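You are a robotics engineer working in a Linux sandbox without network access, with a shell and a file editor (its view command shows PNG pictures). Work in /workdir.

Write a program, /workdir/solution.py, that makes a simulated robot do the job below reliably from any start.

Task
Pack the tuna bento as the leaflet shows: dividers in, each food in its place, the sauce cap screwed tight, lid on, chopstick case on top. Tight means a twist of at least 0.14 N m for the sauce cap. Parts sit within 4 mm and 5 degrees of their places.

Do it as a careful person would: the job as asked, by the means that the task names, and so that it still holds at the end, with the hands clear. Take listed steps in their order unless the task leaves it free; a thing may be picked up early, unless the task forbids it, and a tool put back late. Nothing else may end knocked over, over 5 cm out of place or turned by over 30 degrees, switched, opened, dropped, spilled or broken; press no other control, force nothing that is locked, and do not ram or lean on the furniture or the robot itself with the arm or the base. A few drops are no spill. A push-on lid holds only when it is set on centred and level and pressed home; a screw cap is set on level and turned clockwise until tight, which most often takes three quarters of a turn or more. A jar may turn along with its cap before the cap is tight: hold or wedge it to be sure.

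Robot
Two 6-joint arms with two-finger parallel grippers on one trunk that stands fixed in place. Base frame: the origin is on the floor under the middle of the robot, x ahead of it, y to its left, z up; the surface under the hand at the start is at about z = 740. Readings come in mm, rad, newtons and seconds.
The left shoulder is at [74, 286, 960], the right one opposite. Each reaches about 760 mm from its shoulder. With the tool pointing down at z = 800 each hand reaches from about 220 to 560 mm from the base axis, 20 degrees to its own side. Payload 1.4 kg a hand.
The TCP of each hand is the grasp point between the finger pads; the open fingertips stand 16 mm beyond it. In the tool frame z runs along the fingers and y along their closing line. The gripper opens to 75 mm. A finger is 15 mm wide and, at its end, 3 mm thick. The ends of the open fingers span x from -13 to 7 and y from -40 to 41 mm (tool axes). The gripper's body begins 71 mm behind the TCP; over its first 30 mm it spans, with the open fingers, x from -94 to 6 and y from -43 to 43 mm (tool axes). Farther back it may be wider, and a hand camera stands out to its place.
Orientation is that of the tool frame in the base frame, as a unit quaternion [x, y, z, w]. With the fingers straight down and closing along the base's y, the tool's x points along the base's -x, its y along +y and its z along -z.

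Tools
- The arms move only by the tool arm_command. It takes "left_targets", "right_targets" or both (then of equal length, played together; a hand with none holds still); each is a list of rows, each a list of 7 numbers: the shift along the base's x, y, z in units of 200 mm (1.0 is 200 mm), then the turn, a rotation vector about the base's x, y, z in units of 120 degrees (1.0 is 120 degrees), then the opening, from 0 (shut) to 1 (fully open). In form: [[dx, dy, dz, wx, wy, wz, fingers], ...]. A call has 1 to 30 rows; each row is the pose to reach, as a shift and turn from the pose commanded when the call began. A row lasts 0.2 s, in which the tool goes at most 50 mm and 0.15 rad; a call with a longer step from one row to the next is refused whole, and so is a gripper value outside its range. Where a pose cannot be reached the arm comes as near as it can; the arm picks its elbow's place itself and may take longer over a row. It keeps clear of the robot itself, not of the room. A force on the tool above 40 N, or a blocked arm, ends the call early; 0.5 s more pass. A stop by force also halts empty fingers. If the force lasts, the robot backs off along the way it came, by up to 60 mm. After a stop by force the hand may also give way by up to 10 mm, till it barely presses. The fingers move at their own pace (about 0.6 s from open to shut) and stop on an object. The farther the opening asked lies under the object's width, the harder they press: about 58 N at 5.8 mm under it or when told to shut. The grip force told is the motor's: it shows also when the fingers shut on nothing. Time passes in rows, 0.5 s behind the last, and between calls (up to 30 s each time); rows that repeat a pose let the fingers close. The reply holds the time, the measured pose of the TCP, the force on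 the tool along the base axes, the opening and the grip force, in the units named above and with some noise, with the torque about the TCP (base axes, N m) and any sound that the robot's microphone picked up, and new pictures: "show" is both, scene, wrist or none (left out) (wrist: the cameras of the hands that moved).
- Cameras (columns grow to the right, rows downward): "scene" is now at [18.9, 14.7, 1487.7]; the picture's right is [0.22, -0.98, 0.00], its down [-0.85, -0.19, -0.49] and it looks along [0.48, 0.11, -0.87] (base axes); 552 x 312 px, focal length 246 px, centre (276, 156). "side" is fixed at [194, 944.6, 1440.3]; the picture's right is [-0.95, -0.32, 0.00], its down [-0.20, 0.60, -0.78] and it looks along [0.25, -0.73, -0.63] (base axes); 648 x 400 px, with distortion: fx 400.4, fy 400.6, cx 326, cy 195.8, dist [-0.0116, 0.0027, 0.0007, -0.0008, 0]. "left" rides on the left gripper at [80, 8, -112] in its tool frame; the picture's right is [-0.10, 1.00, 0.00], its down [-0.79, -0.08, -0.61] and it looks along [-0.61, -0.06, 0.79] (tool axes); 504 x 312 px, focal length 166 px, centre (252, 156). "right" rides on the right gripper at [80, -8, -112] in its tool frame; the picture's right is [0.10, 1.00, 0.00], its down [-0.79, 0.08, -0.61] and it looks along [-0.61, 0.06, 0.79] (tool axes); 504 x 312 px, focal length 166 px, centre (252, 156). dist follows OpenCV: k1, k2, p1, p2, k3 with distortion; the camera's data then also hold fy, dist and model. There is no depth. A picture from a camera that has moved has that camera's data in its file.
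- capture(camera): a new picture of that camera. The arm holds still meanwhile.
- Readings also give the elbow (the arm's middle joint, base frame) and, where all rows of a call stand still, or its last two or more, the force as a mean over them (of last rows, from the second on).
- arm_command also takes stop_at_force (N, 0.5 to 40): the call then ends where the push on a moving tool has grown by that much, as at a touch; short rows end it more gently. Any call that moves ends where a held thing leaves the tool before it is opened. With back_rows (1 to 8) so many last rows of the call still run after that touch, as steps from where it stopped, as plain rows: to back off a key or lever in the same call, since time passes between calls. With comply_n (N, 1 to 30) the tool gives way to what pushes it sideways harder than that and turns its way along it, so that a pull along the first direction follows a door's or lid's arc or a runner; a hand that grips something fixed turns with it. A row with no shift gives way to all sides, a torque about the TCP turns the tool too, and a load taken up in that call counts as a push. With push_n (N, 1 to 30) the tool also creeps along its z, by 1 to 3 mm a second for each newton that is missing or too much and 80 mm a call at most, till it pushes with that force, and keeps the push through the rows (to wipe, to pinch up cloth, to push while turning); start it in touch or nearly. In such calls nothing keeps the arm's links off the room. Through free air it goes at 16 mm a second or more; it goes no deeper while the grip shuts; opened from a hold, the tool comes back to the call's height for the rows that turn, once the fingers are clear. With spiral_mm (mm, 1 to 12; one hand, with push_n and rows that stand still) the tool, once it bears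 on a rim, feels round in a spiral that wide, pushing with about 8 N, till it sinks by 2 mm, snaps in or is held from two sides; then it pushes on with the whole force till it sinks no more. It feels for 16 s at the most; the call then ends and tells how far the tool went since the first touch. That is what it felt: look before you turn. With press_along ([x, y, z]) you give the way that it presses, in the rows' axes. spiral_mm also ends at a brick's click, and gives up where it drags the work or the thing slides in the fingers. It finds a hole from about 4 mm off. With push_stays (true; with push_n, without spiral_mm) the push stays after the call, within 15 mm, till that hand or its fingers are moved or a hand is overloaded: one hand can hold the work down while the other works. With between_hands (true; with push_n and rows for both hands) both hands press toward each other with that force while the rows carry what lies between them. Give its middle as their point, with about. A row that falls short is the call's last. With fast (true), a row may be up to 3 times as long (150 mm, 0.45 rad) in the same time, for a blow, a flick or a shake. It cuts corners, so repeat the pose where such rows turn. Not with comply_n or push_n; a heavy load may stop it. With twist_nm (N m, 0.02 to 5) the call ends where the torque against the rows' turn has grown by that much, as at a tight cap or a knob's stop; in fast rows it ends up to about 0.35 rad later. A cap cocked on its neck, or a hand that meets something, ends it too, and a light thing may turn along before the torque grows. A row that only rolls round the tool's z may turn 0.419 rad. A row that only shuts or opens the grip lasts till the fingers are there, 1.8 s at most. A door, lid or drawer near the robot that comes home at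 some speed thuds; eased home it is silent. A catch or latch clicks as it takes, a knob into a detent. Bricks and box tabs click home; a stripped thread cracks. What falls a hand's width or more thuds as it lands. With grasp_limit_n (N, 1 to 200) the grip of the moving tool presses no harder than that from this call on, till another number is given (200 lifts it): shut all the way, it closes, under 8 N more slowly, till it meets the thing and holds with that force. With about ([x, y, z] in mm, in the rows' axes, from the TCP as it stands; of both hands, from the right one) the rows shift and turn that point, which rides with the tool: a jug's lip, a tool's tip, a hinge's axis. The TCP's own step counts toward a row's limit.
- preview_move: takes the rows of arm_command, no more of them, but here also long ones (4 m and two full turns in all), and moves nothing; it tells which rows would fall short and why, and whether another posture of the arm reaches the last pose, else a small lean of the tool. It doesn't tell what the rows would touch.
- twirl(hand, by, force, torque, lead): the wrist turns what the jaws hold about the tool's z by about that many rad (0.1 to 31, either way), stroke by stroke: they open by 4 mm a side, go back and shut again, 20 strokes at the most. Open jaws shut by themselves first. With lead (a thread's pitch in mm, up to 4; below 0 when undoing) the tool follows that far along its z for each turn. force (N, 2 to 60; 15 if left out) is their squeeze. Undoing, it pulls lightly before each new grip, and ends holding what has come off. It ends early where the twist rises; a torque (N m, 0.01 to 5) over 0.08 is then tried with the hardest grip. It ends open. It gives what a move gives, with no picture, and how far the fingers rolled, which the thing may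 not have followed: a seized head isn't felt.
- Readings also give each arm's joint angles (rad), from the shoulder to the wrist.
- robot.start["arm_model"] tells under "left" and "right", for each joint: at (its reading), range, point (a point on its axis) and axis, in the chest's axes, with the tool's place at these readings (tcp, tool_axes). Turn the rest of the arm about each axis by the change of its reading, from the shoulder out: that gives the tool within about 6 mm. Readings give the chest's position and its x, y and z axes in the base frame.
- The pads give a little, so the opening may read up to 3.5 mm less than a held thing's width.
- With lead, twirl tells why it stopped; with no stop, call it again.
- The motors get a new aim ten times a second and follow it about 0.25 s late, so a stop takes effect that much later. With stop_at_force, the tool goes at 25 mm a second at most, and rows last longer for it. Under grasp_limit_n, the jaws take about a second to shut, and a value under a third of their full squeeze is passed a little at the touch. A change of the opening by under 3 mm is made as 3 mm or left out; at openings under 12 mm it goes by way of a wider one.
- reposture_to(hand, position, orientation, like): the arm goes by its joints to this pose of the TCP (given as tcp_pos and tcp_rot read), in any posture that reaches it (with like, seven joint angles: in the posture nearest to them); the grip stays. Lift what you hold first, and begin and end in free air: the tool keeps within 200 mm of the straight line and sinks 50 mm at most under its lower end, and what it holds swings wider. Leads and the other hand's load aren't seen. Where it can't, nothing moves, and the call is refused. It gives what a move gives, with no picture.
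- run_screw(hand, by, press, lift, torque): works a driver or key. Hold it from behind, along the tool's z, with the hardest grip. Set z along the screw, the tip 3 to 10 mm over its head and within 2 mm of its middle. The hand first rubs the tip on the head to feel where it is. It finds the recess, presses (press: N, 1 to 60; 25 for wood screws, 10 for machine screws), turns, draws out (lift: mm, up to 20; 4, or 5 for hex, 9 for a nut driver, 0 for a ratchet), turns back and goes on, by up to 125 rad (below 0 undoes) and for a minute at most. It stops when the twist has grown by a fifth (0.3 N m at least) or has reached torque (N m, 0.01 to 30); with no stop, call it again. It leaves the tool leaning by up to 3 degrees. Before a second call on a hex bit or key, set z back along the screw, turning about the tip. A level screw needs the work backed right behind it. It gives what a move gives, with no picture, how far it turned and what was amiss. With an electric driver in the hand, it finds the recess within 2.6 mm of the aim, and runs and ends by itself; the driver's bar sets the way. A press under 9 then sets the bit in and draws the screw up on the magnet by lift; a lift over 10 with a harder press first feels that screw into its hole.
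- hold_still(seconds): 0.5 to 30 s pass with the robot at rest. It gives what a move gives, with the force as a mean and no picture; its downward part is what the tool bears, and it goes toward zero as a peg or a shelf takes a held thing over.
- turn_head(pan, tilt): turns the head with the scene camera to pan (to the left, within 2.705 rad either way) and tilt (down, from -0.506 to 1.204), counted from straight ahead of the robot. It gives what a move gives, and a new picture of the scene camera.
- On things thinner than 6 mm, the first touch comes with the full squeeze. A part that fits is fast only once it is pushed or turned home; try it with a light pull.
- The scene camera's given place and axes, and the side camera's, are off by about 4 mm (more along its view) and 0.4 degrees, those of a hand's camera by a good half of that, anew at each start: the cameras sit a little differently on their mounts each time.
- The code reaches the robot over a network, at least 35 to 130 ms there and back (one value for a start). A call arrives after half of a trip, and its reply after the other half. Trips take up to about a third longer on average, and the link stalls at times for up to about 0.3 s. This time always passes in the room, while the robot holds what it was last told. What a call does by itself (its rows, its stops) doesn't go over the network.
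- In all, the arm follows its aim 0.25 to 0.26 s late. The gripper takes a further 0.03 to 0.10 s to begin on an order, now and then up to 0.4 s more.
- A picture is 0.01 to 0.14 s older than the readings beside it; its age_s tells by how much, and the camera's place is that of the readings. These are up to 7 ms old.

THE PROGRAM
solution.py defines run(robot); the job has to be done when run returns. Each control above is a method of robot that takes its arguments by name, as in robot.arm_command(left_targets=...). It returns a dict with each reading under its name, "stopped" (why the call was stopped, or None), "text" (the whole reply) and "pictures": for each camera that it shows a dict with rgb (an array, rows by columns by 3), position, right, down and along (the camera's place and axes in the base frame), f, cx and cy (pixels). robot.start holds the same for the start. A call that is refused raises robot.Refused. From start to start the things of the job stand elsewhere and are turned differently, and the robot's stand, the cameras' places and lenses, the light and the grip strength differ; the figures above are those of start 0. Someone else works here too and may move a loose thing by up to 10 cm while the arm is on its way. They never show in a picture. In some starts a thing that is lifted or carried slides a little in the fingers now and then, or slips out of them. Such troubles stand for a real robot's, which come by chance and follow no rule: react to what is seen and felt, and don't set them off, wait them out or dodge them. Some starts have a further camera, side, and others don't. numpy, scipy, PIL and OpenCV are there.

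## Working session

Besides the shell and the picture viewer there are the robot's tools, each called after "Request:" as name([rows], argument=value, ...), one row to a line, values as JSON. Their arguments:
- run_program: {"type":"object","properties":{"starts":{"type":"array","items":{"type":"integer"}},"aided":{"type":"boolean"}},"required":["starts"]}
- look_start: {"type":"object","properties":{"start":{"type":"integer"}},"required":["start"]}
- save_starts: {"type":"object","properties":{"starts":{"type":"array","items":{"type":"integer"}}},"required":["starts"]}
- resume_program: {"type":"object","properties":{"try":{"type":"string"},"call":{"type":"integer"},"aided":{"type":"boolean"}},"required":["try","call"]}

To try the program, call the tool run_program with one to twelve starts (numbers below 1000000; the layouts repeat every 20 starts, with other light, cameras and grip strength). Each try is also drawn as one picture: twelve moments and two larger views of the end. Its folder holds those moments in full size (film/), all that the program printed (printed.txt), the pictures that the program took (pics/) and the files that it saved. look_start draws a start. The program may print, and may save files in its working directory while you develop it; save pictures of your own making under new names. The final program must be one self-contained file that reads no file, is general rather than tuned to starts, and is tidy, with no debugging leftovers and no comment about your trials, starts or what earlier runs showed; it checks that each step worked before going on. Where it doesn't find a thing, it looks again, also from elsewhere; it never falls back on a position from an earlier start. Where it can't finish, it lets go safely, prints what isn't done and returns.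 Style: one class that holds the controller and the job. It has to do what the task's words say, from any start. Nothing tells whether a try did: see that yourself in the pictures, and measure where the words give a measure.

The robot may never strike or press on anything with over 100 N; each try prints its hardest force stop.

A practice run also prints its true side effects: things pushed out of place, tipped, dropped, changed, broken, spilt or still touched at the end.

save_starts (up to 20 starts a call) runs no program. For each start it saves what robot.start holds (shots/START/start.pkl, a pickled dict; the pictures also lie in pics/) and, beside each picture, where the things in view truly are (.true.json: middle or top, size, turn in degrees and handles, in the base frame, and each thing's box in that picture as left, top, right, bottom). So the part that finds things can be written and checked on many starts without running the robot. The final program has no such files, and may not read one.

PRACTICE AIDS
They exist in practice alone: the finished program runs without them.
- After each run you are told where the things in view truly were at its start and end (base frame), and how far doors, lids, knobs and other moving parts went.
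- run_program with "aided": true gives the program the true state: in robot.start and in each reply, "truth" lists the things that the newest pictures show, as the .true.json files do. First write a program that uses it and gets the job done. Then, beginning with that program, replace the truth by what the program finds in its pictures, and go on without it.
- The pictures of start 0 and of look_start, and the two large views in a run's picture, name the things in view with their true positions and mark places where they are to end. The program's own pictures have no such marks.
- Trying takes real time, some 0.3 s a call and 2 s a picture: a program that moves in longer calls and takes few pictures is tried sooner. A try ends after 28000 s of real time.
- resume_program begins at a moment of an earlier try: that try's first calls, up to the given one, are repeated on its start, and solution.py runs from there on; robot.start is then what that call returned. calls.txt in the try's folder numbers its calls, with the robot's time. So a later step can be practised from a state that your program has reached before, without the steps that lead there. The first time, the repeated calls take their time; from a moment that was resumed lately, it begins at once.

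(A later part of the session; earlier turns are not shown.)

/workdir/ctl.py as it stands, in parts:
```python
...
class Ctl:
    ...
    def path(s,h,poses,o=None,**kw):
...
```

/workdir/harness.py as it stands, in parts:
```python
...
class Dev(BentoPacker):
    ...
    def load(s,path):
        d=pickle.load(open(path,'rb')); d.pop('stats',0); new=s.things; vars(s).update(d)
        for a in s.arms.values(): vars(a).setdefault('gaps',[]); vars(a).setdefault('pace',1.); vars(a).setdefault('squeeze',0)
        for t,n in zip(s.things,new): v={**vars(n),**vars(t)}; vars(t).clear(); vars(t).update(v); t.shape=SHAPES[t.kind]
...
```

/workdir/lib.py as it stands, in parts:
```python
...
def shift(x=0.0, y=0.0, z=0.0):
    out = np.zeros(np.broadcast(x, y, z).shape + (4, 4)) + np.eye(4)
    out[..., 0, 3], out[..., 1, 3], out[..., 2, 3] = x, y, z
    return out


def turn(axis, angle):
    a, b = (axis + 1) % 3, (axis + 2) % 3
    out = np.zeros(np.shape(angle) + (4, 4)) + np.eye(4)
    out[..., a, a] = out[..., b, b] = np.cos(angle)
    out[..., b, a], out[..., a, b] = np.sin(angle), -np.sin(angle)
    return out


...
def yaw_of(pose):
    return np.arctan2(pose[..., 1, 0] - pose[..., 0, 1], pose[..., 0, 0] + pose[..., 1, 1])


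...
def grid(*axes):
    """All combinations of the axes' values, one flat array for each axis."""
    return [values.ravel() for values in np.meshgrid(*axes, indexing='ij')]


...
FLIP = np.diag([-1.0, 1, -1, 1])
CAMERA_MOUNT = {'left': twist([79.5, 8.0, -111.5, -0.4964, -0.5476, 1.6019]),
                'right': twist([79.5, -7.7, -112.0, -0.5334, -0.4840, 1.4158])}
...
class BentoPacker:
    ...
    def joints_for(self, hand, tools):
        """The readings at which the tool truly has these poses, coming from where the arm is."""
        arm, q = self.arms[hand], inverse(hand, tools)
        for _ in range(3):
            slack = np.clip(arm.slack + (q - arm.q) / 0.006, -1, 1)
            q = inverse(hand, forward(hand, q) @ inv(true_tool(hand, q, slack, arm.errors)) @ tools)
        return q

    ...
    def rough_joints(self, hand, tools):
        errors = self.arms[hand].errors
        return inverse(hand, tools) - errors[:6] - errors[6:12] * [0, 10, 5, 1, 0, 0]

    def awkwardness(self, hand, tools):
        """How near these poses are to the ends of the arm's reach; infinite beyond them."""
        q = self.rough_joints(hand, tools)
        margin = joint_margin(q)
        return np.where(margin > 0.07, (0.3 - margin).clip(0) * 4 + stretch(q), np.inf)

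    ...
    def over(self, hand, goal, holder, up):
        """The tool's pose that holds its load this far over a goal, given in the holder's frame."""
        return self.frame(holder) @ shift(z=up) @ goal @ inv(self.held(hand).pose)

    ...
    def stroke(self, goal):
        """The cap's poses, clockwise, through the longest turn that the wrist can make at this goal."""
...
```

```bash
cd /workdir && cat src/20_class.py | sed -n 1,185p
```

```text
# ---------------------------------------------------------------- the controller and the job

KINDS = (['box', 'lid', 'case', 'long divider'] + ['short divider'] * 2 + ['tuna'] * 3 + ['omelette'] * 2
         + ['rice ball'] * 2 + ['ginger cup', 'bean cup'] + ['roll'] * 2 + ['pot', 'cap'])
PARKED = {'left': np.array([1.25, -0.15, 1.5, 1.4, 0, 0]), 'right': np.array([-0.15, -0.4, 1.3, 1.4, 0, 0])}
JOINT_LEVER = np.array([400, 450, 450, 250, 180, 120])
# How far a joint may jump as it breaks loose, backward and forward.
JOINT_JOLT = np.array([[2, 9, 5, 4, 2.5, 2.5], [2, 5, 5, 4, 2.5, 2.5]]) / 1e3
JOINT_CHOICES = np.c_[tuple(grid(*[[0, 1]] * 6))][1:]


class BentoPacker:
    def __init__(self, robot):
        self.robot = robot
        self.rng = np.random.default_rng(0)
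        self.arms = {hand: SimpleNamespace(q=None, goal=None, command=None, slack=np.zeros(6), width=75.0, squeeze=0,
                                           opening=75.0, hold=0, sliding=None, lifted=None, gaps=[], pace=1.0,
                                           rows=np.arange(36) + 36 * k)
                     for k, hand in enumerate(SIDE)}
        self.things = [SimpleNamespace(number=k, kind=kind, shape=SHAPES[kind], pose=None, holder=None, origin=None,
                                       place=None, seated=False, doubtful=False, tumbled=False, ambiguous=False,
                                       ignored=False, heading=np.zeros(3), shunned=[], tries=0, misses=0,
                                       rows=np.arange(6) + 72 + 6 * k)
                       for k, kind in enumerate(KINDS)]
        self.box, self.lid, self.case, *self.dividers = self.things[:6]
        self.pot, self.cap = self.things[-2:]
        self.gains, self.blurs, self.fixtures, self.floors, self.board, self.leaflet = {}, {}, [], [], None, None
        self.front, self.examined, self.packed, self.box_cost = np.eye(4), None, [], np.inf
        self.capping = self.tight = False
        self.setback = (RuntimeError, ValueError, robot.Refused)
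        self.begin_anew()
        self.take_readings(robot.start)

    # ------------------------------------------------------------ moving the arms

    def take_readings(self, reply):
        for hand, arm in self.arms.items():
            angles, side = reply[hand + '_joint angles'], SIDE[hand]
            tool = forward(hand, [-side * angles[0], angles[1], angles[3], angles[4],
                                  side * (angles[5] - np.pi / 2), side * angles[6]])
            tool[:3, 3] = reply[hand + '_tcp_pos']
            self.joints_moved(arm, inverse(hand, tool))
            arm.width, arm.squeeze = reply[hand + '_width'], reply[hand + '_grip_force']
        return reply

    def joints_moved(self, arm, q):
        """Follows the joints' play; the wandering part of the errors is forgotten with the way covered."""
        if arm.q is not None:
            moved = np.sign(q - arm.q) * np.maximum(abs(q - arm.q) - 0.0015, 0)
            arm.slack = np.clip(arm.slack + moved / 0.003, -1, 1)
            kept, rows = np.exp(-norm(moved) / 0.6 - 0.2 * np.minimum(abs(moved) / 0.01, 1)), arm.rows[WANDER]
            arm.errors[WANDER] *= kept
            self.cov[rows] *= kept[:, None]
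            self.cov[:, rows] *= kept
            self.cov[rows, rows] += (1 - kept**2) * ERROR_SPREAD[WANDER]**2
        arm.q = q
        if arm.command is None:
            arm.goal = q

    def tool(self, hand):
        arm = self.arms[hand]
        return true_tool(hand, arm.q, arm.slack, arm.errors)

    def joints_for(self, hand, tools):
        """The readings at which the tool truly has these poses, coming from where the arm is."""
        arm, q = self.arms[hand], inverse(hand, tools)
        for _ in range(3):
            slack = np.clip(arm.slack + (q - arm.q) / 0.006, -1, 1)
            q = inverse(hand, forward(hand, q) @ inv(true_tool(hand, q, slack, arm.errors)) @ tools)
        return q

    def regain_command(self, hand):
        """Rows count from the commanded pose, which is unknown at the start and after a stop: set it anew."""
        arm = self.arms[hand]
        q = np.clip(arm.q, JOINT_LOW, JOINT_HIGH)
        tool = forward(hand, q - JOINT_SINK)
        arm.command, arm.goal = q, q
        try:
            self.take_readings(self.robot.reposture_to(
                hand=hand, position=tool[:3, 3].tolist(),
                orientation=Rotation.from_matrix(tool[:3, :3]).as_quat().tolist()))
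        except self.robot.Refused:
            arm.command = arm.q + JOINT_SINK

    def play(self, hand, commands, opening=None, **options):
        """Runs the arm through these joint commands; returns the last reply, or None if it was stopped."""
        arm = self.arms[hand]
        if arm.command is None:
            self.regain_command(hand)
        arm.opening = arm.opening if opening is None else float(np.clip(opening, 0, 75))
        dense = [arm.command]
        for q in commands:
            step = untwist(inv(forward(hand, dense[-1])) @ forward(hand, q))
            count = int(max(norm(step[:3]) / 44, norm(step[3:]) / 0.135, abs(q - dense[-1]).max() / 0.15)) + 1
            dense += list(np.linspace(dense[-1], q, count + 1)[1:])
        for first in range(1, len(dense), 30):
            start, tools = (forward(hand, q - JOINT_SINK) for q in (arm.command, dense[first:first + 30]))
            rows = np.c_[(tools - start)[:, :3, 3] / 200, untwist(tools @ inv(start))[:, 3:] / (120 * DEG),
                         np.full(len(tools), arm.opening / 75)]
            reply = self.take_readings(self.robot.arm_command(**{hand + '_targets': rows.tolist()}, **options))
            arm.command = dense[first + len(tools) - 1]
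            if reply['stopped'] or 'push_n' in options or any('out of reach' in key for key in reply):
                for each in self.arms.values():
                    each.command, each.goal = None, each.q
                reply = None
                break
        self.check_hold(hand)
        return reply

    def check_hold(self, hand):
        arm, thing = self.arms[hand], self.held(hand)
        slack = lambda: thing.kind in TENDER and arm.squeeze < 0.35
        if thing is not None and slack():
            self.take_readings(self.robot.hold_still(seconds=0.5))
        if thing is not None and (slack() or arm.width < arm.hold):
            pose = self.where(thing)
            self.assume(thing, shift(z=BOARD_Z + thing.shape.half[2] - pose[2, 3]) @ pose, np.eye(6))
            thing.doubtful = thing.tumbled = True
            raise RuntimeError(f'the {thing.kind} slipped out of the fingers')

    def follow(self, hand, path, opening=None, rest=2, **options):
        """Follows a path of readings, each joint led by as much as friction holds it back."""
        arm = self.arms[hand]
        if arm.command is None:
            self.regain_command(hand)
        path = np.vstack([arm.goal, path])
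        lag = friction_lag(hand, path)
        lead, commands = np.clip((arm.command - arm.goal) / lag[0], -1, 1), []
        for k in range(1, len(path)):
            lead = np.clip(lead + (path[k] - path[k - 1]) / 0.004, -1, 1)
            commands.append(path[k] + lead * lag[k])
        arm.goal = path[-1]
        return self.play(hand, commands + commands[-1:] * rest, opening, **options)

    def sweep(self, hand, way, pace):
        """A path by the joints through these angles, which slows down towards each of them."""
        path = [self.arms[hand].goal]
        for goal in way:
            start = path[-1]
            step = untwist(inv(forward(hand, start)) @ forward(hand, goal))
            count = max(norm(step[:3]) / 34, norm(step[3:]) / 0.11, abs(goal - start).max() / 0.11) / pace
            if count > 0.05:
                share = np.r_[np.linspace(0, 1 - 0.4 / max(count, 1), int(count) + 2)[1:], 1]
                path += list(start + share[:, None] * (goal - start))
        return path[1:] + path[-1:]

    def miss(self, hand, target):
        return untwist(inv(self.tool(hand)) @ target)

    def settle(self, hand, target, tolerance, tries=6):
        """Works the tool up to this pose against the joints' friction, moving as few joints as will do.
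        An outstretched arm swings past its aim, and is then given smaller steps."""
        arm, tolerance = self.arms[hand], np.array(tolerance)
        for _ in range(tries):
            miss = self.miss(hand, target) / tolerance
            if arm.command is None or abs(miss).max() < 1:
                break
            slopes = (untwist(inv(forward(hand, arm.q)) @ forward(hand, arm.q + 1e-5 * np.eye(6))) / tolerance).T * 1e5
            some = slopes * JOINT_CHOICES[:, None]
            ways = np.linalg.solve(np.swapaxes(some, 1, 2) @ some + 400 * np.eye(6), (miss @ some)[..., None])[..., 0]
            jolt = (JOINT_CHOICES * (norm(slopes, axis=0) * JOINT_JOLT[(ways > 0) * 1, np.arange(6)])**2).sum(1)
            way = arm.pace * ways[np.argmin(((ways @ slopes.T - miss)**2).sum(1) + 0.4 * jolt)]
            sign, lag = np.sign(way), friction_lag(hand, arm.q) * (0.7 + 0.3 * arm.pace)
            lead = np.clip(sign * (arm.command - arm.q) + np.maximum(0.002, 0.6 * abs(way)),
                           lag + arm.errors[12:18] * (1 - sign * arm.slack) + abs(way), 1.4 * lag + 0.012 + abs(way))
            self.play(hand, [np.where(sign, arm.q + sign * lead, arm.command)] * 3)
            before, after = (miss * tolerance)[:3], self.miss(hand, target)[:3]
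            swung = norm(before) > 3.5 and after @ before < -0.6 * before @ before
            arm.pace = np.clip(arm.pace * (0.45 if swung else 1.25), 0.2, 1)
        self.relax(hand)

    def relax(self, hand):
        """Takes the strain off joints that stick far behind their command, lest they jump later."""
        arm = self.arms[hand]
        lag = friction_lag(hand, arm.q)
        if arm.command is not None and (abs(arm.command - arm.q) > 1.15 * lag).any():
            self.play(hand, [np.clip(arm.command, arm.q - 0.7 * lag, arm.q + 0.7 * lag)])
        arm.goal = arm.q
```

```bash
cd /workdir && cat tmp/c1.py; python tmp/c1.py 063_651 884 895 | cut -c1-250; grep -n "cap" runs/063_start651/log.txt | grep -i refused | head -5; grep -n REFUSED runs/063_start651/log.txt | tail -5 | cut -c1-300; tail -25 runs/063_start651/log.txt | cut -c1-160 | head -20
```

```text
"""c1.py RUN_S a b : calls"""
import pickle,sys,numpy as np
np.set_printoptions(precision=2,suppress=True,linewidth=200)
r=sys.argv[1].replace('_','_start'); a,b=int(sys.argv[2]),int(sys.argv[3])
C=[]
with open(f'/workdir/runs/{r}/calls.pkl','rb') as f:
    while True:
        try: C.append(pickle.load(f))
        except EOFError: break
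for n,name,kw,rep in C:
    if a<=n<=b and name!='capture':
        h='right' if 'right_targets' in kw or kw.get('hand')=='right' else 'left'
        rows=np.array(kw.get(h+'_targets',[[0]*7]))
        print(n,name[:3],h[0],len(rows),(rows[-1,:3]*200).round().astype(int),'op',round(rows[-1,6]*75),np.round(rep[h+'_tcp_pos']).astype(int),'w',rep[h+'_width'],'g',rep[h+'_grip_force'],*(['F',rep[h+'_ft_force'],'q',np.array(rep[h+'_joint angles'])[[0,1,3,4,5,6]]] if len(sys.argv)>4 else []),(rep.get('stopped') or '')[:12],kw.get('grasp_limit_n',''))
885 arm l 3 [0 0 0] op 0 [266 -86 768] w 38.1 g 43.6  45
886 arm l 7 [-17 -14  85] op 0 [247 -87 821] w 38.1 g 43.6  
888 arm l 30 [269 468  17] op 0 [515 376 862] w 38.1 g 43.9  
889 arm l 10 [-31 142  12] op 0 [486 517 874] w 38.1 g 44.0  
891 arm l 6 [ 25 -20 -18] op 0 [505 496 859] w 38.1 g 44.4  
892 arm l 6 [-29  20  38] op 0 [486 517 878] w 38.1 g 43.7  
894 arm l 6 [ 29 -20 -37] op 0 [504 495 857] w 38.1 g 44.2  
895 arm l 6 [-30  20  37] op 0 [486 516 879] w 38.1 g 43.8  
RuntimeError: the left hand was stopped on its way

During handling of the above exception, another exception occurred:

Traceback (most recent call last):
  File "solution.py", line 2897, in run
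    try: experiment(s)
         ~~~~~~~~~~^^^
  File "solution.py", line 2901, in experiment
    s.quiet=True; go(s,*resume(s))
                  ~~^^^^^^^^^^^^^^
  File "solution.py", line 2884, in go
    s.say('=====',name); s.setbacks=s.sweeps=0; phases(s)[name](); s.save(name); s.done=name
                                                ~~~~~~~~~~~~~~~^^
  File "solution.py", line 2881, in <lambda>
    cap=lambda:s.attempt('cap',s.seal_pot),check=lambda:s.attempt('check',s.check_over),lid=pack('lid'),case=pack('case'))
               ~~~~~~~~~^^^^^^^^^^^^^^^^^^
  File "solution.py", line 2696, in attempt
    self.back_off()
    ~~~~~~~~~~~~~^^
```

```bash
cd /workdir && python - <<'EOF'
import pickle,numpy as np
C=[]
with open('runs/063_start651/calls.pkl','rb') as f:
    while True:
        try: C.append(pickle.load(f))
        except EOFError: break
for n,name,kw,rep in C:
    if n in (889,891,892,894): print(n,name,{k:v for k,v in kw.items() if 'targets' not in k},rep['left_joint angles'],[ (k,v) for k,v in rep.items() if 'reach' in k or 'stop' in k])
EOF
grep -B14 "^RuntimeError: the left" runs/063_start651/log.txt | cut -c1-170; sed -n 1,140p src/30_plan.py
```

```text
889 arm_command {} [-0.564, 0.789, 0.0, 1.15, 1.175, 1.559, 1.852] [('stopped', None)]
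891 arm_command {} [-0.504, 0.826, 0.0, 1.15, 1.134, 1.56, 1.902] [('stopped', None)]
892 arm_command {} [-0.564, 0.777, 0.0, 1.157, 1.171, 1.56, 1.843] [('stopped', None)]
894 arm_command {} [-0.504, 0.831, 0.0, 1.145, 1.143, 1.56, 1.902] [('stopped', None)]
  File "solution.py", line 2692, in attempt
    if step():
       ~~~~^^
  File "solution.py", line 2403, in seal_pot
    self.close_pot()
    ~~~~~~~~~~~~~~^^
  File "solution.py", line 2378, in close_pot
    self.turn_down(self.set_on(arc))
                   ~~~~~~~~~~~^^^^^
  File "solution.py", line 2349, in set_on
    self.approach('left', hooked(0.25, 5.5, 16))
    ~~~~~~~~~~~~~^^^^^^^^^^^^^^^^^^^^^^^^^^^^^^^
  File "solution.py", line 1951, in approach
    raise RuntimeError(f'the {hand} hand was stopped on its way')
RuntimeError: the left hand was stopped on its way
    # ------------------------------------------------------------ keeping clear

    def solids(self, without=(), floor=True, room=True):
        solids = self.fixtures + self.floors * floor if room else []
        for thing in self.known(without):
            if thing.holder not in SIDE and not (thing.holder == 'box' and self.box in without):
                pose, shape = self.where(thing), thing.shape
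                corner = 0 if shape.period else shape.half[0]
                solids += [(pose @ shift(*middle), half, corner) for middle, half in [*shape.boxes, *shape.panes]]
        return solids

    def clearance(self, tools, balls, without=(), floor=True):
        return (distances(carry(tools, balls[:, :3]), self.solids(without, floor)) - balls[:, 3]).min(-1)

    def held(self, hand):
        return next((thing for thing in self.things if thing.holder == hand), None)

    def bulk(self, hand, opening):
        """Balls for the hand with what it holds."""
        thing, balls = self.held(hand), hand_points(opening, 8)
        if thing is None:
            balls = np.r_[balls, hand_points(opening / 3, 12)[:-len(BODY_POINTS)]]
        else:
            load = carry(thing.pose, corner_points(thing.shape))
            balls = np.r_[balls, np.c_[load, np.full(len(load), 12 * (thing is self.box))]]
        return balls

    def rough_joints(self, hand, tools):
        errors = self.arms[hand].errors
        return inverse(hand, tools) - errors[:6] - errors[6:12] * [0, 10, 5, 1, 0, 0]

    def awkwardness(self, hand, tools):
        """How near these poses are to the ends of the arm's reach; infinite beyond them."""
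        q = self.rough_joints(hand, tools)
        margin = joint_margin(q)
        return np.where(margin > 0.07, (0.3 - margin).clip(0) * 4 + stretch(q), np.inf)

    def route(self, hand, goal, balls, margin):
        """Joint angles to pass on the way to these, so that the hand keeps clear; None if there are none."""
        arm = self.arms[hand]
        ends = np.array([arm.goal, goal])
        tools = true_tool(hand, ends, 0, arm.errors)
        room = np.minimum(self.clearance(tools, balls), margin)
        inward = unit([60, 300 * SIDE[hand]] - tools[:, :2, 3])
        ways = [ends]
        for rise, pull in sorted(zip(*grid([0, 20, 45, 75, 110, 160, 220], [0, 40, 100, 170])), key=sum):
            raised = shift(*(pull * inward).T, tools[:, 2, 3].max() + rise - tools[:, 2, 3]) @ tools
            above = np.clip(self.joints_for(hand, raised), JOINT_LOW + 0.05, JOINT_HIGH - 0.05)
            ways.append(np.r_[ends[:1], above, ends[1:]])
        for way in ways:
            path = np.vstack([np.linspace(a, b, int((abs(b - a) * JOINT_LEVER).sum() / 15) + 2)
                              for a, b in zip(way, way[1:])])
            gone = np.r_[0, np.cumsum(norm(np.diff(path, axis=0) * JOINT_LEVER, axis=1))]
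            needed = np.minimum(np.minimum(room[0] + 0.15 * gone, room[1] + 0.15 * (gone[-1] - gone)), margin) - 2
            if (self.clearance(true_tool(hand, path, 0, arm.errors), balls) > needed).all():
                return way[1:]
        return None

    def travel(self, hand, goal, opening=None):
        """Takes the arm to these joint angles through free air."""
        arm = self.arms[hand]
        for _ in range(3):
            if arm.command is None:
                self.regain_command(hand)
            width = arm.width if self.held(hand) else max(arm.width, opening or 0)
            way = self.route(hand, goal, self.bulk(hand, width), arm.margin)
            if way is None:
                return False
            pace, opening = (0.6, None) if self.held(hand) else (1.0, opening)
            if self.follow(hand, self.sweep(hand, way, pace), opening):
                return True
        return False

    def slide(self, hand, tool, speed=60, rest=2, **options):
        """Moves the tool straight to this pose, at about so many mm a second."""
        arm = self.arms[hand]
        if arm.command is None:
            self.regain_command(hand)
        path = self.joints_for(hand, straight(true_tool(hand, arm.goal, arm.slack, arm.errors), tool, speed / 5))
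        if joint_margin(path[-1]) < -0.01:
            return None
        return self.follow(hand, np.clip(path, JOINT_LOW, JOINT_HIGH), rest=rest, **options)

    def park(self, hand):
        if abs(self.arms[hand].q - PARKED[hand]).max() > 0.1:
            self.travel(hand, PARKED[hand], 75)

    def use(self, hand):
        """Gets the other arm out of this one's way, unless it is handing a divider over."""
        for other in SIDE:
            if other != hand and not (other == 'right' and self.held(other) in self.dividers):
                self.park(other)

    # ------------------------------------------------------------ choosing views

    def outlooks(self, hand, points, heights, count=9000):
        """Random poses in reach near these points, and which points each one's camera sees beside the fingers."""
        draw = lambda low, high: self.rng.uniform(low, high, count)
        x, y, _ = points[self.rng.integers(len(points), size=count)].T
        reach = heights[1] - BOARD_Z
        tools = (shift(x + draw(-reach - 60, reach / 2), y + draw(-reach - 60, reach + 60), draw(*heights))
                 @ turn(2, draw(-np.pi, np.pi)) @ turn(0, draw(-0.4, 0.4)) @ turn(1, draw(-0.7, 0.5)) @ FLIP)
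        tools = tools[self.awkwardness(hand, tools) < 1]
        return tools, in_sight(hand, tools, points)

    def calibrate(self, hand, count=7):
        """Learns the arm's errors from views of the box's rim in postures that differ much.

        If the views disagree, an early one has misled the filter, and it begins anew.
        """
        self.use(hand)
        arm, visited, misses, start = self.arms[hand], [self.arms[hand].q], 0, self.snapshot()
        for _ in range(4 * count):
            if misses > 1 and len(visited) < 6:
                self.restore(*start)
                visited, misses, arm.margin = visited[:1], 0, 45
            rim = carry(self.box.pose, corner_points(self.box.shape, 60))
            tools, shows = self.outlooks(hand, rim[rim[:, 2] > self.box.pose[2, 3]], (850, 1000), 14000)
            best = np.argsort(-shows.mean(1), kind='stable')[:150]
            best = best[self.clearance(tools[best], self.bulk(hand, 75)) > arm.margin]
            share = shows[best].mean(1)
            q = self.joints_for(hand, tools[best[share >= min(0.75, 0.9 * share.max(initial=0))]])
            novelty = norm((q[:, None] - np.array(visited)) * [2, 1.5, 1.5, 2, 2, 0.6], axis=2).min(1)
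            goal = q[np.argmax(novelty - 0.2 * abs(q - arm.q).max(1))]
            if self.travel(hand, goal, 75):
                view = self.picture(hand)
                misses += 1
                if self.observe(view, self.box):
                    visited, misses = visited + [goal], misses - 1
                    arm.margin = max(15, 45 - 8 * (len(visited) - 1))
                    steep = unit((self.camera(view) - self.dividers[0].pose)[:3, 3])[2] > 0.6
                    if len(visited) > 4 and steep and self.shown(view, self.dividers[0]) > 0.7:
                        self.observe(view, self.dividers[0])
            if len(visited) > count:
                return
        raise RuntimeError(f'the {hand} hand does not see the box where it is expected')
```

```bash
cd /workdir && grep -n "def approach" -A42 src/35_hands.py; grep -n "def hold_pot" -B2 -A125 src/40_job.py
```

```text
246:    def approach(self, hand, tool, speed=50):
247-        if not self.slide(hand, tool, speed):
248-            raise RuntimeError(f'the {hand} hand was stopped on its way')
249-
250-    def withdraw(self, hand, distance=HOVER):
251-        """Draws the hand up.  At the end of its reach it goes partly along its fingers, or leans outward."""
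252-        tool = self.tool(hand)
253-        axis = np.cross(unit(tool[:3, 3] - [60, 300 * SIDE[hand], tool[2, 3]]), [0, 0, 1]) @ tool[:3, :3]
254-        for lean in (0, 0.08, 0.16, 0.25, 0.4):
255-            for goal in (backed(tool, distance), backed(tool, distance / 2) @ shift(z=-distance / 2)):
256-                if self.slide(hand, goal @ twist(np.r_[0, 0, 0, lean * axis])):
257-                    return
258-
259-    def fingers(self, hand, opening, rows=3, **options):
260-        arm = self.arms[hand]
261-        if arm.command is None:
262-            self.regain_command(hand)
263-        self.play(hand, [arm.command] * rows, opening, **options)
264-        return arm.width
265-
266-    def nip(self, hand, grip):
267-        """Closes on a tender food and returns its width, or 0.  The fingers may lurch past their force limit,
268-        so they are never sent far below the width at which they may meet it.  A bare touch is tried again."""
269-        arm, opening = self.arms[hand], grip.width - 1.2
270-        for _ in range(10):
271-            for rows in (1, 2):
272-                self.fingers(hand, opening, rows, grasp_limit_n=1)
273-                if arm.squeeze > (1.2 if arm.width < opening + 0.75 else 2.3):
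274-                    return arm.width
275-            opening = min(opening, arm.width - 1.2)
276-            self.fingers(hand, min(opening + 9.2, grip.opening))
277-        return 0
278-
279-    def grasp(self, hand, thing, grip):
280-        """Closes on the thing; its pose is from now on kept in the tool's frame."""
281-        arm, askew = self.arms[hand], abs(untwist(inv(grip.pose) @ grip.held)[3:])
282-        width = (self.nip(hand, grip) if thing.kind in TENDER
283-                 else self.fingers(hand, 0, grasp_limit_n=SQUEEZE.get(thing.kind, SOFT_SQUEEZE)))
284-        give = 5 if thing.kind in SQUEEZE else 9
285-        if not max(grip.width - give, 0.8) < width < grip.width + 3.5 + 25 * askew.sum():
286-            self.fingers(hand, grip.opening)
287-            self.mistrust(thing)
288-            raise RuntimeError(f'the fingers did not close on the {thing.kind} as they should')
310-            self.slide('right', self.tool('right') @ shift(z=-130), 90)
311-
312:    def hold_pot(self):
313-        """Closes the right hand on the pot.  It opens again if it meets the cap, which is wider."""
314-        width = self.fingers('right', 0, grasp_limit_n=30)
315-        if width < 5:
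316-            self.cap_came_off()
317-        if not 30 < width < 35.9:
318-            self.fingers('right', 62)
319-        return 30 < width < 35.9
320-
321-    def twist_tight(self, turned):
322-        """Twists stroke by stroke, till the torque has stopped the wrist twice at about the same angle."""
323-        stops = 0
324-        for _ in range(14):
325-            start = untwist(inv(turned(0)) @ self.tool('left'))[5]
326-            path = self.joints_for('left', turned(np.arange(start + 0.02, 0.1, 0.02)[:28]))
327-            stopped = not self.follow('left', path, twist_nm=TIGHT)
328-            now = untwist(inv(turned(0)) @ self.tool('left'))[5]
329-            stops = stops + 1 if stopped and (not stops or now - start < 0.2) else int(stopped)
330-            if stops == 2:
331-                return True
332-            if now > -0.3:
333-                self.fingers('right', 50)
334-                self.approach('left', turned(-0.8))
335-                if not self.hold_pot():
336-                    break
337-        return False
338-
339-    # ------------------------------------------------------------ getting things within reach
340-
341-    def stand(self, thing):
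342-        """Moves a small thing to the board near the left hand: upright if that can be done, else half way there or
343-        as it lies.  Returns whether a hand could take it."""
344-        upward = lambda: resting_frame(thing.shape, self.where(thing))[:3, 2]
345-        aims = [(np.eye(3)[2], False, 0)] + [(np.eye(3)[0], False, 0)] * bool(upward()[2] < -0.5)
346-        best, bound = None, 22
347-        for up, rough, extra in aims + [(upward(), True, 1 if upward()[2] > 0.5 else 6)]:
348-            goals = self.stands(thing, up)
349-            for hand in SIDE if bound > 4 or not rough else ():
350-                way = self.plan(hand, thing, goals, rough, bound - extra)
351-                if way is not None:
352-                    best, bound = (way, up), way.cost + extra
353-        if best is not None:
354-            way, up = best
355-            unsure = thing.kind == 'tuna' and abs(upward()[2]) < 0.5
356-            self.pick(thing, way)
357-            ways = [self.plan(way.hand, thing, self.stands(thing, each)) for each in (up, upward())]
358-            self.set_down(way.hand, (ways[0] or ways[1] or way).goal)
359-            if unsure:
360-                thing.doubtful = thing.tumbled = True
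361-        return best is not None
362-
363-    def stage(self, thing):
364-        """Brings a small thing within easy reach, or else a neighbour that is in the hand's way."""
365-        apart = lambda other: norm((self.where(other) - self.where(thing))[:3, 3])
366-        loose = [other for other in self.known([thing]) if other.shape.small and not other.seated and apart(other) < 80]
367-        if not any(self.stand(each) for each in [thing] + sorted(loose, key=apart)):
368-            thing.doubtful = thing.holder not in SIDE
369-            raise RuntimeError(f'no hand can take the {thing.kind}')
370-
371-    def unload(self, hand):
372-        """Puts down what the hand holds at a free spot, or else where it was taken."""
373-        thing = self.held(hand)
374-        if thing is None or thing.shape.small and self.stand(thing):
375-            return
376-        way = None
377-        if not (thing.shape.small or thing is self.box or hand == 'right' or fallen(thing.kind, self.where(thing))):
378-            poses, costs = self.sidings(thing, [])
379-            way = self.plan(hand, thing, either_way(poses, costs))
380-        self.set_down(hand, thing.origin if way is None else way.goal)
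381-
382-    def shove(self, thing, poses, costs):
383-        """Carries a large thing to one of these poses."""
384-        goals = either_way(poses, costs)
385-        way = self.plan('left', thing, goals, True)
386-        if way is None:
387-            thing.doubtful = thing.holder not in SIDE
388-            raise RuntimeError(f'the {thing.kind} cannot be moved')
389-        self.pick(thing, way)
390-        self.set_down('left', (self.plan('left', thing, goals) or way).goal)
391-
392-    def raise_fallen(self, divider):
393-        """A fallen divider can only be taken by its edges.  The right hand does that and hands it over, for which
394-        the tool's y has to point to the divider's top.  If need be, the left hand first lays it ready."""
395-        pose = self.where(divider)
396-        if divider.holder != 'right':
397-            goals = lambda grip: (pose[None], np.inf if grip.held[2, 1] < 0 else 0)
398-            way = self.plan('right', divider, goals, bound=3 + 3 * divider.tries)
399-            if way is None:
400-                divider.tries += 1
401-                poses, costs = self.sidings(divider, [])
402-                poses, costs = np.r_[poses, poses @ turn(2, np.pi)] @ shift(z=-14.5), np.r_[costs, costs]
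403-                tools = poses @ shift(62, 0, np.array([[14], [70]])) @ FLIP
404-                costs = 3 * costs + self.awkwardness('right', tools).sum(0).clip(0, 20)
405-                lying = turn(2, np.arctan2(*pose[:2, 2])) @ shift(*-pose[:3, 3]) @ pose
406-                return self.shove(divider, poses @ shift(z=abs(pose[2, :3]) @ divider.shape.half - 2.5) @ lying, costs)
407-            self.pick(divider, way)
408-        return self.hand_over(divider)
409-
410-    def hand_over(self, divider):
411-        """The right hand holds the divider out about upright; the left takes it from above by its other half."""
412-        anchors, figures = handles(divider.kind, np.eye(4))
413-        pose = min(grip_poses(anchors, figures, np.zeros((len(anchors), 5)))[0],
414-                   key=lambda pose: (pose @ CAMERA_MOUNT['left'])[0, 3] * inv(divider.pose)[0, 3])
415-        x, y, yaw, roll = grid(np.arange(270, 451, 30), np.arange(-90, 151, 30), np.arange(36) * np.pi / 18,
416-                               [-0.35, 0, 0.35])
417-        spots = shift(x, y, BOARD_Z + 150) @ turn(2, yaw) @ turn(0, roll)
418-        costs = abs(roll) + 2 * self.in_box(carry(spots, corner_points(divider.shape, 60))).any(1)
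419-        for back in (0, 100):
420-            costs += self.awkwardness('left', backed(spots @ pose, back))
421-            costs += self.awkwardness('right', spots @ inv(divider.pose) @ shift(z=-0.6 * back))
422-        if np.isinf(costs.min()):
423-            self.unload('right')
424-            raise RuntimeError(f'the {divider.kind} cannot be handed over')
425-        spot = spots[np.argmin(costs)]
426-        self.reach('right', spot @ inv(divider.pose))
427-        self.reach('left', backed(spot @ pose, 100), 25)
428-        self.loosen(divider, 2, 2, 0.02, 0.02)
429-        grip = SimpleNamespace(pose=pose, held=pose, width=5, opening=25)
430-        try:
431-            self.take(divider, SimpleNamespace(hand='left', grip=grip))
432-        except RuntimeError:
433-            self.withdraw('left', 90)
434-            raise
435-        self.fingers('right', 55)
436-        self.slide('right', self.tool('right') @ shift(z=-60))
437-        self.withdraw('left', 40)
```

```bash
cd /workdir && sed -n 1,88p src/40_job.py
```

```text
    # ------------------------------------------------------------ putting things in their places

    def sits(self, thing):
        return thing.seated and not thing.doubtful

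    def misfit(self, thing):
        """How far a thing in the box is from its place: sideways, in height, and by tilt or turn in degrees."""
        off = inv(thing.place) @ thing.pose
        turned = abs(wrap(yaw_of(off), thing.shape.period)) if thing.shape.period else 0
        return np.array([norm(off[:2, 3]), abs(off[2, 3]), max(tilt_of(off), turned) / DEG])

    def overhead(self, thing):
        """The tool's pose that has the camera straight over the thing, and shows it and most of the box."""
        heading, pitch, height = grid(np.arange(24) * np.pi / 12, [0.15, 0.35], [222, 250])
        tools = (shift(*self.where(thing)[:2, 3], BOARD_Z + height + 20 * (thing is self.case))
                 @ turn(2, heading) @ turn(1, pitch) @ FLIP @ shift(*-CAMERA_MOUNT['left'][:3, 3]))
        rim = carry(self.where(self.box), corner_points(self.box.shape, 20))
        shows = in_sight('left', tools, rim[rim[:, 2] > BOARD_Z + 30]).mean(1)
        if thing is self.case:
            shows += 2 * in_sight('left', tools, carry(self.where(thing), corner_points(thing.shape, 60))).all(1)
        way = abs(self.rough_joints('left', tools) - self.arms['left'].q) @ [1, 1, 1, 1, 1, 0.3]
        costs = self.awkwardness('left', tools) + 0.4 * way - 3 * shows
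        return tools[np.argmin(costs + (15 - self.clearance(tools, self.bulk('left', 75))).clip(0))]

    def inspect(self, things):
        """Looks straight down on each of these things in the box, and judges whether it is in its place.

        One that was found there before is judged a little more mildly.
        """
        for thing in things:
            self.reach('left', self.overhead(thing), 75)
            view = self.look('left', [self.box])
            self.check_dividers(view)
            flat = self.where(self.box) @ shift(*thing.pose[:2, 3], thing.place[2, 3]) @ turn(2, yaw_of(thing.pose))
            seen, contrast = centre_on(view, thing.shape, inv(self.camera(view)) @ flat)
            if contrast > 0.115 and thing.kind not in ('pot', 'case'):
                self.assume(thing, self.camera(view) @ seen, self.spread(thing, flat, 0.4, 0.3, 0.005, 0.012), 'box')
            else:
                self.loosen(thing, 2, 2.5 if thing is self.case else 0.3, 0.01, 1.5 / thing.shape.half.max())
                thing.doubtful = thing.tumbled = not self.confirm(view, thing)
            limits = [6, 3, 6] if thing.kind == 'pot' else [3.3, 5.5, 3.9] if thing.seated else [2.8, 5.5, 3.2]
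            thing.seated = (self.misfit(thing) < limits).all()

    def check_dividers(self, view):
        """Only their joints hold the short dividers, so a push may swivel them."""
        for divider in self.dividers[1:] * (self.box.kind == 'divided box'):
            angle = swivel(view, inv(self.camera(view)) @ self.where(self.box) @ divider.place)
            if abs(angle) > 3.5 * DEG and divider.tries < 3:
                divider.pose, divider.seated = divider.place @ turn(2, angle), False

    def square_up(self, divider):
        """Takes a swivelled divider by the top of one end and turns it back, then checks on what stands beside it."""
        self.unload('left')
        grips = turn(2, np.array([0, np.pi])) @ shift(-62, 0, 27) @ FLIP
        tools = self.where(self.box) @ np.array([[divider.pose], [divider.place]]) @ grips
        room = self.clearance(tools, hand_points(20), [divider])
        grip = grips[np.argmin((self.awkwardness('left', tools) + 0.3 * (6 - room).clip(0)).sum(0))]
        at = lambda pose, up: self.where(self.box) @ shift(z=up) @ pose @ grip
        divider.tries += 1
        self.reach('left', at(divider.pose, HOVER), 20)
        self.look('left', [self.box])
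        for up in (16, 0):
            self.approach('left', at(divider.pose, up), 30)
            self.aim('left', lambda: at(divider.pose, up), [self.box], FINE * 1.3)
        self.fingers('left', 0, grasp_limit_n=15)
        self.approach('left', at(divider.place, 0), 10)
        self.aim('left', lambda: at(divider.place, 0), [self.box])
        self.fingers('left', 16)
        self.withdraw('left')
        divider.pose, divider.seated = divider.place, True
        self.inspect([thing for thing in self.packed if thing.shape.small and self.sits(thing)])

    def leeway(self, thing, goal, reach, heights):
        """The goal, shifted along the box by up to this much to where the thing has most room on its way down."""
        steps = np.linspace(-reach, reach, 17)
        poses = self.where(self.box) @ shift(steps, 0, np.array(heights)[:, None]) @ goal
        room = distances(carry(poses, corner_points(thing.shape)), self.solids([thing], floor=False)).min((0, 2))
        return shift(steps[np.argmax(np.minimum(room, 9) - 0.1 * abs(steps))]) @ goal

    def come_over(self, thing, goal, up, tolerance=FINE):
        """Brings the load to this height over its goal in the box, and aims it there."""
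        self.reach('left', self.over('left', goal, 'box', max(up + 10, 62)))
        view = self.look_at_load('left', [self.box])
        self.look_round(view, (self.where(self.box) @ goal)[:3, 3], [thing])
        self.approach('left', self.over('left', goal, 'box', up))
        self.aim('left', lambda: self.over('left', goal, 'box', up), [self.box, thing], tolerance)

    def lay_in(self, thing, goal):
```

```bash
cd /workdir && sed -n 195,311p src/40_job.py; sed -n 1,60p src/05_arm.py
```

```text
        """The cap's poses, clockwise, through the longest turn that the wrist can make at this goal."""
        goals = shift(*goal[:3, 3]) @ turn(2, np.arange(0, 2 * np.pi, 0.1))
        tools = self.over('left', goals, 'box', 0)
        costs, roll = self.awkwardness('left', tools), inverse('left', tools)[:, 5]
        easy = [k for k in np.argsort(-roll) if costs[k] < max(1.6, costs.min() + 1)]
        arc = max(np.split(easy, np.flatnonzero(np.diff(roll[easy]) < -0.3) + 1), key=len)
        if len(arc) < 8:
            raise RuntimeError('the wrist cannot turn the cap there')
        return goals[arc]

    def sees_pot(self, goal):
        """Holds the cap over its goal, so that the camera looks past it, and tells whether the pot stands below."""
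        self.reach('left', self.over('left', goal, 'box', 62) @ shift(x=-25))
        view = self.look_at_load('left', [self.box])
        for spread in (2, 7):
            self.loosen(self.pot, spread)
            if self.confirm(view, self.pot):
                return True
        return False

    def set_on(self, arc):
        """Hooks the cap's skirt over the neck on one side, draws the pot into line with it, and levels it.
        Returns a short piece of the arc that begins there."""
        def hooked(tilt, aside, up):
            pose = shift(*(self.pot.pose - arc[0])[:2, 3]) @ arc[first] @ heading
            return self.over('left', pose @ shift(0, side * aside) @ turn(0, -side * tilt) @ inv(heading), 'box', up)

        heading = turn(2, yaw_of(inv(self.cap.pose) @ FLIP))
        first, side = grid(np.arange(max(len(arc) - 17, 1)), [-1, 1])
        tools = np.array([hooked(0.25, 5.5, 16), hooked(0.25, 5.5, 0), hooked(0, -5, -3)])
        hand = carry(tools, hand_points(self.arms['left'].width)[:, :3])
        room = distances(hand, self.solids([self.cap, self.pot])).min((0, 2))
        best = np.argmin(self.awkwardness('left', tools).max(0) + 0.4 * (9 - room).clip(0) + 0.01 * first)
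        first, side = first[best], side[best]
        self.reach('left', self.over('left', arc[first], 'box', 45))
        self.approach('left', hooked(0.25, 5.5, 16))
        self.aim('left', lambda: hooked(0.25, 5.5, 9), [self.box], FINE * [1, 1, 1, 2, 2, 3])
        for step in ((0.25, 5.5, 0), (0.25, -1, 0), (0, -1, -5)):
            self.approach('left', hooked(*step), 15)
        return arc[first:first + 18]

    def turn_down(self, arc):
        """Turns what the left hand holds along the arc, pressing so that the pot doesn't turn along too soon."""
        self.approach('left', self.over('left', arc[0], 'box', -22), 40)
        self.follow('left', self.joints_for('left', self.over('left', arc, 'box', -22)))
        self.approach('left', self.over('left', arc[-1], 'box', -3))
        self.withdraw('left', 65)

    def reshape_pot(self, kind):
        """The pot counts as one thing with its cap while that is on it."""
        pot = self.pot
        rise = shift(z=SHAPES[kind].half[2] - pot.shape.half[2])
        pot.kind, pot.shape, pot.place = kind, SHAPES[kind], pot.place @ rise

    def close_pot(self):
        """Fetches the cap and turns it onto the pot's thread.  It has caught once the pot comes up with it."""
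        cap, pot = self.cap, self.pot
        cap.place = shift(z=19.3) @ pot.place
        if self.fetch(cap) is None:
            return
        arc = self.stroke(cap.place)
        seen = self.sees_pot(arc[0])
        if seen and self.misfit(pot)[0] < 14:
            self.capping = True
            self.turn_down(self.set_on(arc))
        elif self.capping:
            self.reshape_pot('closed pot')
            self.assume(pot, self.where(cap) @ shift(z=-12), self.cov[np.ix_(cap.rows, cap.rows)], 'left')
            cap.pose, cap.holder, cap.ignored = None, None, True
            self.capping = pot.seated = False
            if not seen:
                self.reach('left', self.over('left', shift(z=-12) @ arc[0], 'box', 45))
                self.turn_down(shift(z=-12) @ arc)
        else:
            pot.doubtful = True

    def cap_came_off(self):
        cap, pot = self.cap, self.pot
        self.assume(cap, self.where(pot) @ shift(z=12), self.cov[np.ix_(pot.rows, pot.rows)], 'left')
        self.reshape_pot('pot')
        self.assume(pot, self.where(self.box) @ pot.place, np.diag(FINE**2), 'box')
        pot.doubtful = pot.tumbled = True
        raise RuntimeError('the pot does not hang on the cap')

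    def seal_pot(self):
        """One step towards having the pot in its place with the cap tight; True once it is so."""
        if self.pot.kind == 'closed pot' and not self.tight:
            self.tight = self.tighten()
        elif self.fill() and not self.tight:
            self.close_pot()
        return self.tight and all(map(self.sits, self.packed))

    def tighten(self):
        """Lifts the pot by its cap; the right hand holds it while the left one twists.  True once the cap is tight."""
        pot = self.pot
        if self.fetch(pot) is None:
            return False
        self.reach('left', forward('left', SHOWING))
        self.look_at_load('left')
        axis = shift(z=-12) @ turn(2, yaw_of(inv(pot.pose) @ FLIP)) @ FLIP
        body = self.where(pot) @ axis
        turned = lambda angle: body @ turn(2, angle) @ inv(axis) @ inv(pot.pose)
        grip = lambda back, lower=0: (self.where(pot) @ axis @ turn(2, -0.9) @ turn(1, -np.pi / 2)
                                      @ shift(2.5 + lower, 0, -9 - back))
        self.approach('left', turned(-0.8))
        self.travel('right', self.joints_for('right', grip(130)), 62)
        try:
            for back, lower in ((60, 0), (30, 0), (0, 0), (0, 3), (0, 6)):
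                self.approach('right', grip(back, lower))
                self.aim('right', lambda: grip(back, lower), [pot], FINE * (1.3 + back / 30), 2)
                if not back and self.hold_pot():
                    return self.twist_tight(turned)
            raise RuntimeError('the right hand does not find the pot under the cap')
        finally:
            self.fingers('right', 62)
            self.slide('right', self.tool('right') @ shift(z=-130), 90)

# ---------------------------------------------------------------- the arm

SIDE = {'left': 1, 'right': -1}
JOINT_LOW = np.array([-2.0, -1.3, 0.45, -1.47, -1.4, -1.99])
JOINT_HIGH = np.array([2.0, 1.9, 2.9, 1.49, 1.4, 1.99])
JOINT_SINK = np.array([0, 5, 3.5, 0, 0, 0]) / 1e3
FLIP = np.diag([-1.0, 1, -1, 1])
CAMERA_MOUNT = {'left': twist([79.5, 8.0, -111.5, -0.4964, -0.5476, 1.6019]),
                'right': twist([79.5, -7.7, -112.0, -0.5334, -0.4840, 1.4158])}


def links(hand, q):
    """Poses of shoulder, elbow, pitch joint, wrist and tool."""
    q = np.moveaxis(np.asarray(q), -1, 0)
    shoulder = shift(60, 300 * SIDE[hand], 960) @ turn(2, q[0]) @ shift(20)
    elbow = shoulder @ turn(1, q[1]) @ shift(z=264)
    pitch = elbow @ turn(1, q[2] - np.pi / 2) @ shift(245, 0, 60)
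    wrist = pitch @ turn(1, q[3] - np.pi / 2) @ shift(z=-74)
    tool = wrist @ turn(0, q[4]) @ turn(2, q[5]) @ FLIP @ shift(44, 0, 166.3)
    return shoulder, elbow, pitch, wrist, tool


def forward(hand, q):
    return links(hand, q)[-1]


def inverse(hand, tool):
    """Joint angles for a tool pose; one that is too far gives an elbow angle below its range."""
    wrist = shift(-60, -300 * SIDE[hand], -960) @ tool @ shift(-44, 0, -166.3) @ FLIP
    pan = np.arctan2(wrist[..., 1, 3], wrist[..., 0, 3])
    m = turn(2, -pan) @ wrist
    pitch = np.arctan2(m[..., 0, 2], m[..., 2, 2])
    out, up = m[..., 0, 3] - 20 + 74 * np.sin(pitch), m[..., 2, 3] + 74 * np.cos(pitch)
    span, upper, fore = np.hypot(out, up), 264.0, np.hypot(245, 60)
    lift = np.arctan2(out, up) - np.arccos(np.clip((upper**2 + span**2 - fore**2) / (2 * upper * span), -1, 1))
    bend = np.arccos(np.clip((span**2 - upper**2 - fore**2) / (2 * upper * fore), -1, 1)) + np.arctan2(60, 245)
    return np.stack([pan, lift, bend, pitch + np.pi - lift - bend, -np.arcsin(np.clip(m[..., 1, 2], -1, 1)),
                     np.arctan2(m[..., 1, 0], m[..., 1, 1])], -1)


def joint_margin(q):
    return np.minimum(q - JOINT_LOW, JOINT_HIGH - q).min(-1)


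def stretch(q):
    """The cost of a nearly straight elbow, which lets the arm shake."""
    return np.interp(q[..., 2], [0.52, 0.6, 0.68, 0.9], [8, 2.2, 0.6, 0])


def gravity_load(hand, q):
    """Torque of the arm's own weight on each joint, N m."""
    shoulder, elbow, pitch, _, tool = links(hand, q)
    base = inv(shoulder)
    elbow, pitch, gripper = base @ elbow, base @ pitch, base @ tool @ shift(-34, 0, -116)
    at_pitch = 0.0108 * (gripper - pitch)[..., 0, 3]
    at_elbow = at_pitch + 0.02 * (pitch - elbow)[..., 0, 3]
    none = 0 * at_pitch
    return np.stack([none, at_elbow + 0.032 * elbow[..., 0, 3], at_elbow, at_pitch,
                     -0.0108 * gripper[..., 1, 3], none], -1)
```

```bash
cd /workdir && cat > tmp/k1.py <<'EOF'
import sys,pickle,types; sys.path.insert(0,'/workdir')
from lib import *
np.set_printoptions(precision=2,suppress=True,linewidth=170)
r='/workdir/runs/063_start651/'
O=[]
with open(r+'obs.pkl','rb') as f:
    while True:
        try: O.append(pickle.load(f))
        except EOFError: break
for o in O:
    if o['n']>=878 and o['n']<897 and o['kind']=='cap':
        M=CAMERA_MOUNT['left']@o['M1']; print(o['n'],o['held'],o['ok'],M[:3,3],M[:3,2])
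        if o['held']: cap=M
s=BentoPacker(types.SimpleNamespace(start=pickle.load(open('/workdir/shots/0/start.pkl','rb')),Refused=KeyError))
d=pickle.load(open(r+'pot.state','rb')); vars(s).update(d)
s.cap.pose,s.cap.holder=cap,'left'; s.cap.place=shift(z=19.3)@s.pot.place; s.arms['left'].width=38
arc=s.stroke(s.cap.place); print(len(arc)); 
t=s.over('left',arc,'box',0); print(s.rough_joints('left',t)[[0,1,2,-1]], s.awkwardness('left',t))
heading = turn(2, yaw_of(inv(s.cap.pose) @ FLIP))
first, side = grid(np.arange(max(len(arc) - 17, 1)), [-1, 1])
def hooked(tilt, aside, up):
    pose = shift(*(s.pot.pose - arc[0])[:2, 3]) @ arc[first] @ heading
    return s.over('left', pose @ shift(0, side * aside) @ turn(0, -side * tilt) @ inv(heading), 'box', up)
tools = np.array([hooked(0.25, 5.5, 16), hooked(0.25, 5.5, 0), hooked(0, -5, -3)])
print(s.awkwardness('left',tools)); print(s.rough_joints('left',tools)[0]); print(s.joints_for('left',tools[0]))
print(s.arms['left'].errors[:18]*57)
EOF
python tmp/k1.py
```

```text
880 None 0.7525204534957266 [ 2.53  1.29 69.54] [-0.01  0.   -1.  ]
882 None 0.6710925084737626 [-0.3  -2.05 32.56] [ 0.01  0.   -1.  ]
884 None 0.7234892880249337 [ 1.71 -2.21 16.37] [ 0.    0.01 -1.  ]
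887 left 0.5873944434896338 [ 1.85 -1.52 15.79] [ 0.   -0.01 -1.  ]
890 left 0.5829655408076033 [ 1.88 -1.48 15.99] [ 0.   -0.01 -1.  ]
893 left 0.6126753039668895 [ 1.88 -1.46 16.07] [ 0.   -0.01 -1.  ]
896 left 0.6038333961411358 [ 1.85 -1.45 16.09] [ 0.   -0.01 -1.  ]
13
[[ 0.51  0.87  1.24  0.98 -0.02  1.9 ]
 [ 0.52  0.89  1.21  1.   -0.02  1.79]
 [ 0.52  0.91  1.17  1.02 -0.02  1.69]
 [ 0.49  1.15  0.7   1.25 -0.03  0.72]] [0.82 0.41 0.   0.   0.   0.   0.   0.   0.   0.12 0.28 0.53 0.77]
[[ inf  inf]
 [ inf  inf]
 [0.85 0.83]]
[[ 0.54  1.37  0.23  1.74 -0.08  1.86]
 [ 0.47  0.62  1.66  0.58  0.06  1.92]]
[[ 0.54  1.38  0.24  1.74 -0.08  1.87]
 [ 0.48  0.62  1.68  0.58  0.07  1.92]]
[ 1.24  0.17  0.39  0.75  1.15 -2.38  0.    0.03 -0.01  0.22 -0.02  0.    0.17  0.1   0.04  0.06  0.1   0.09]
```

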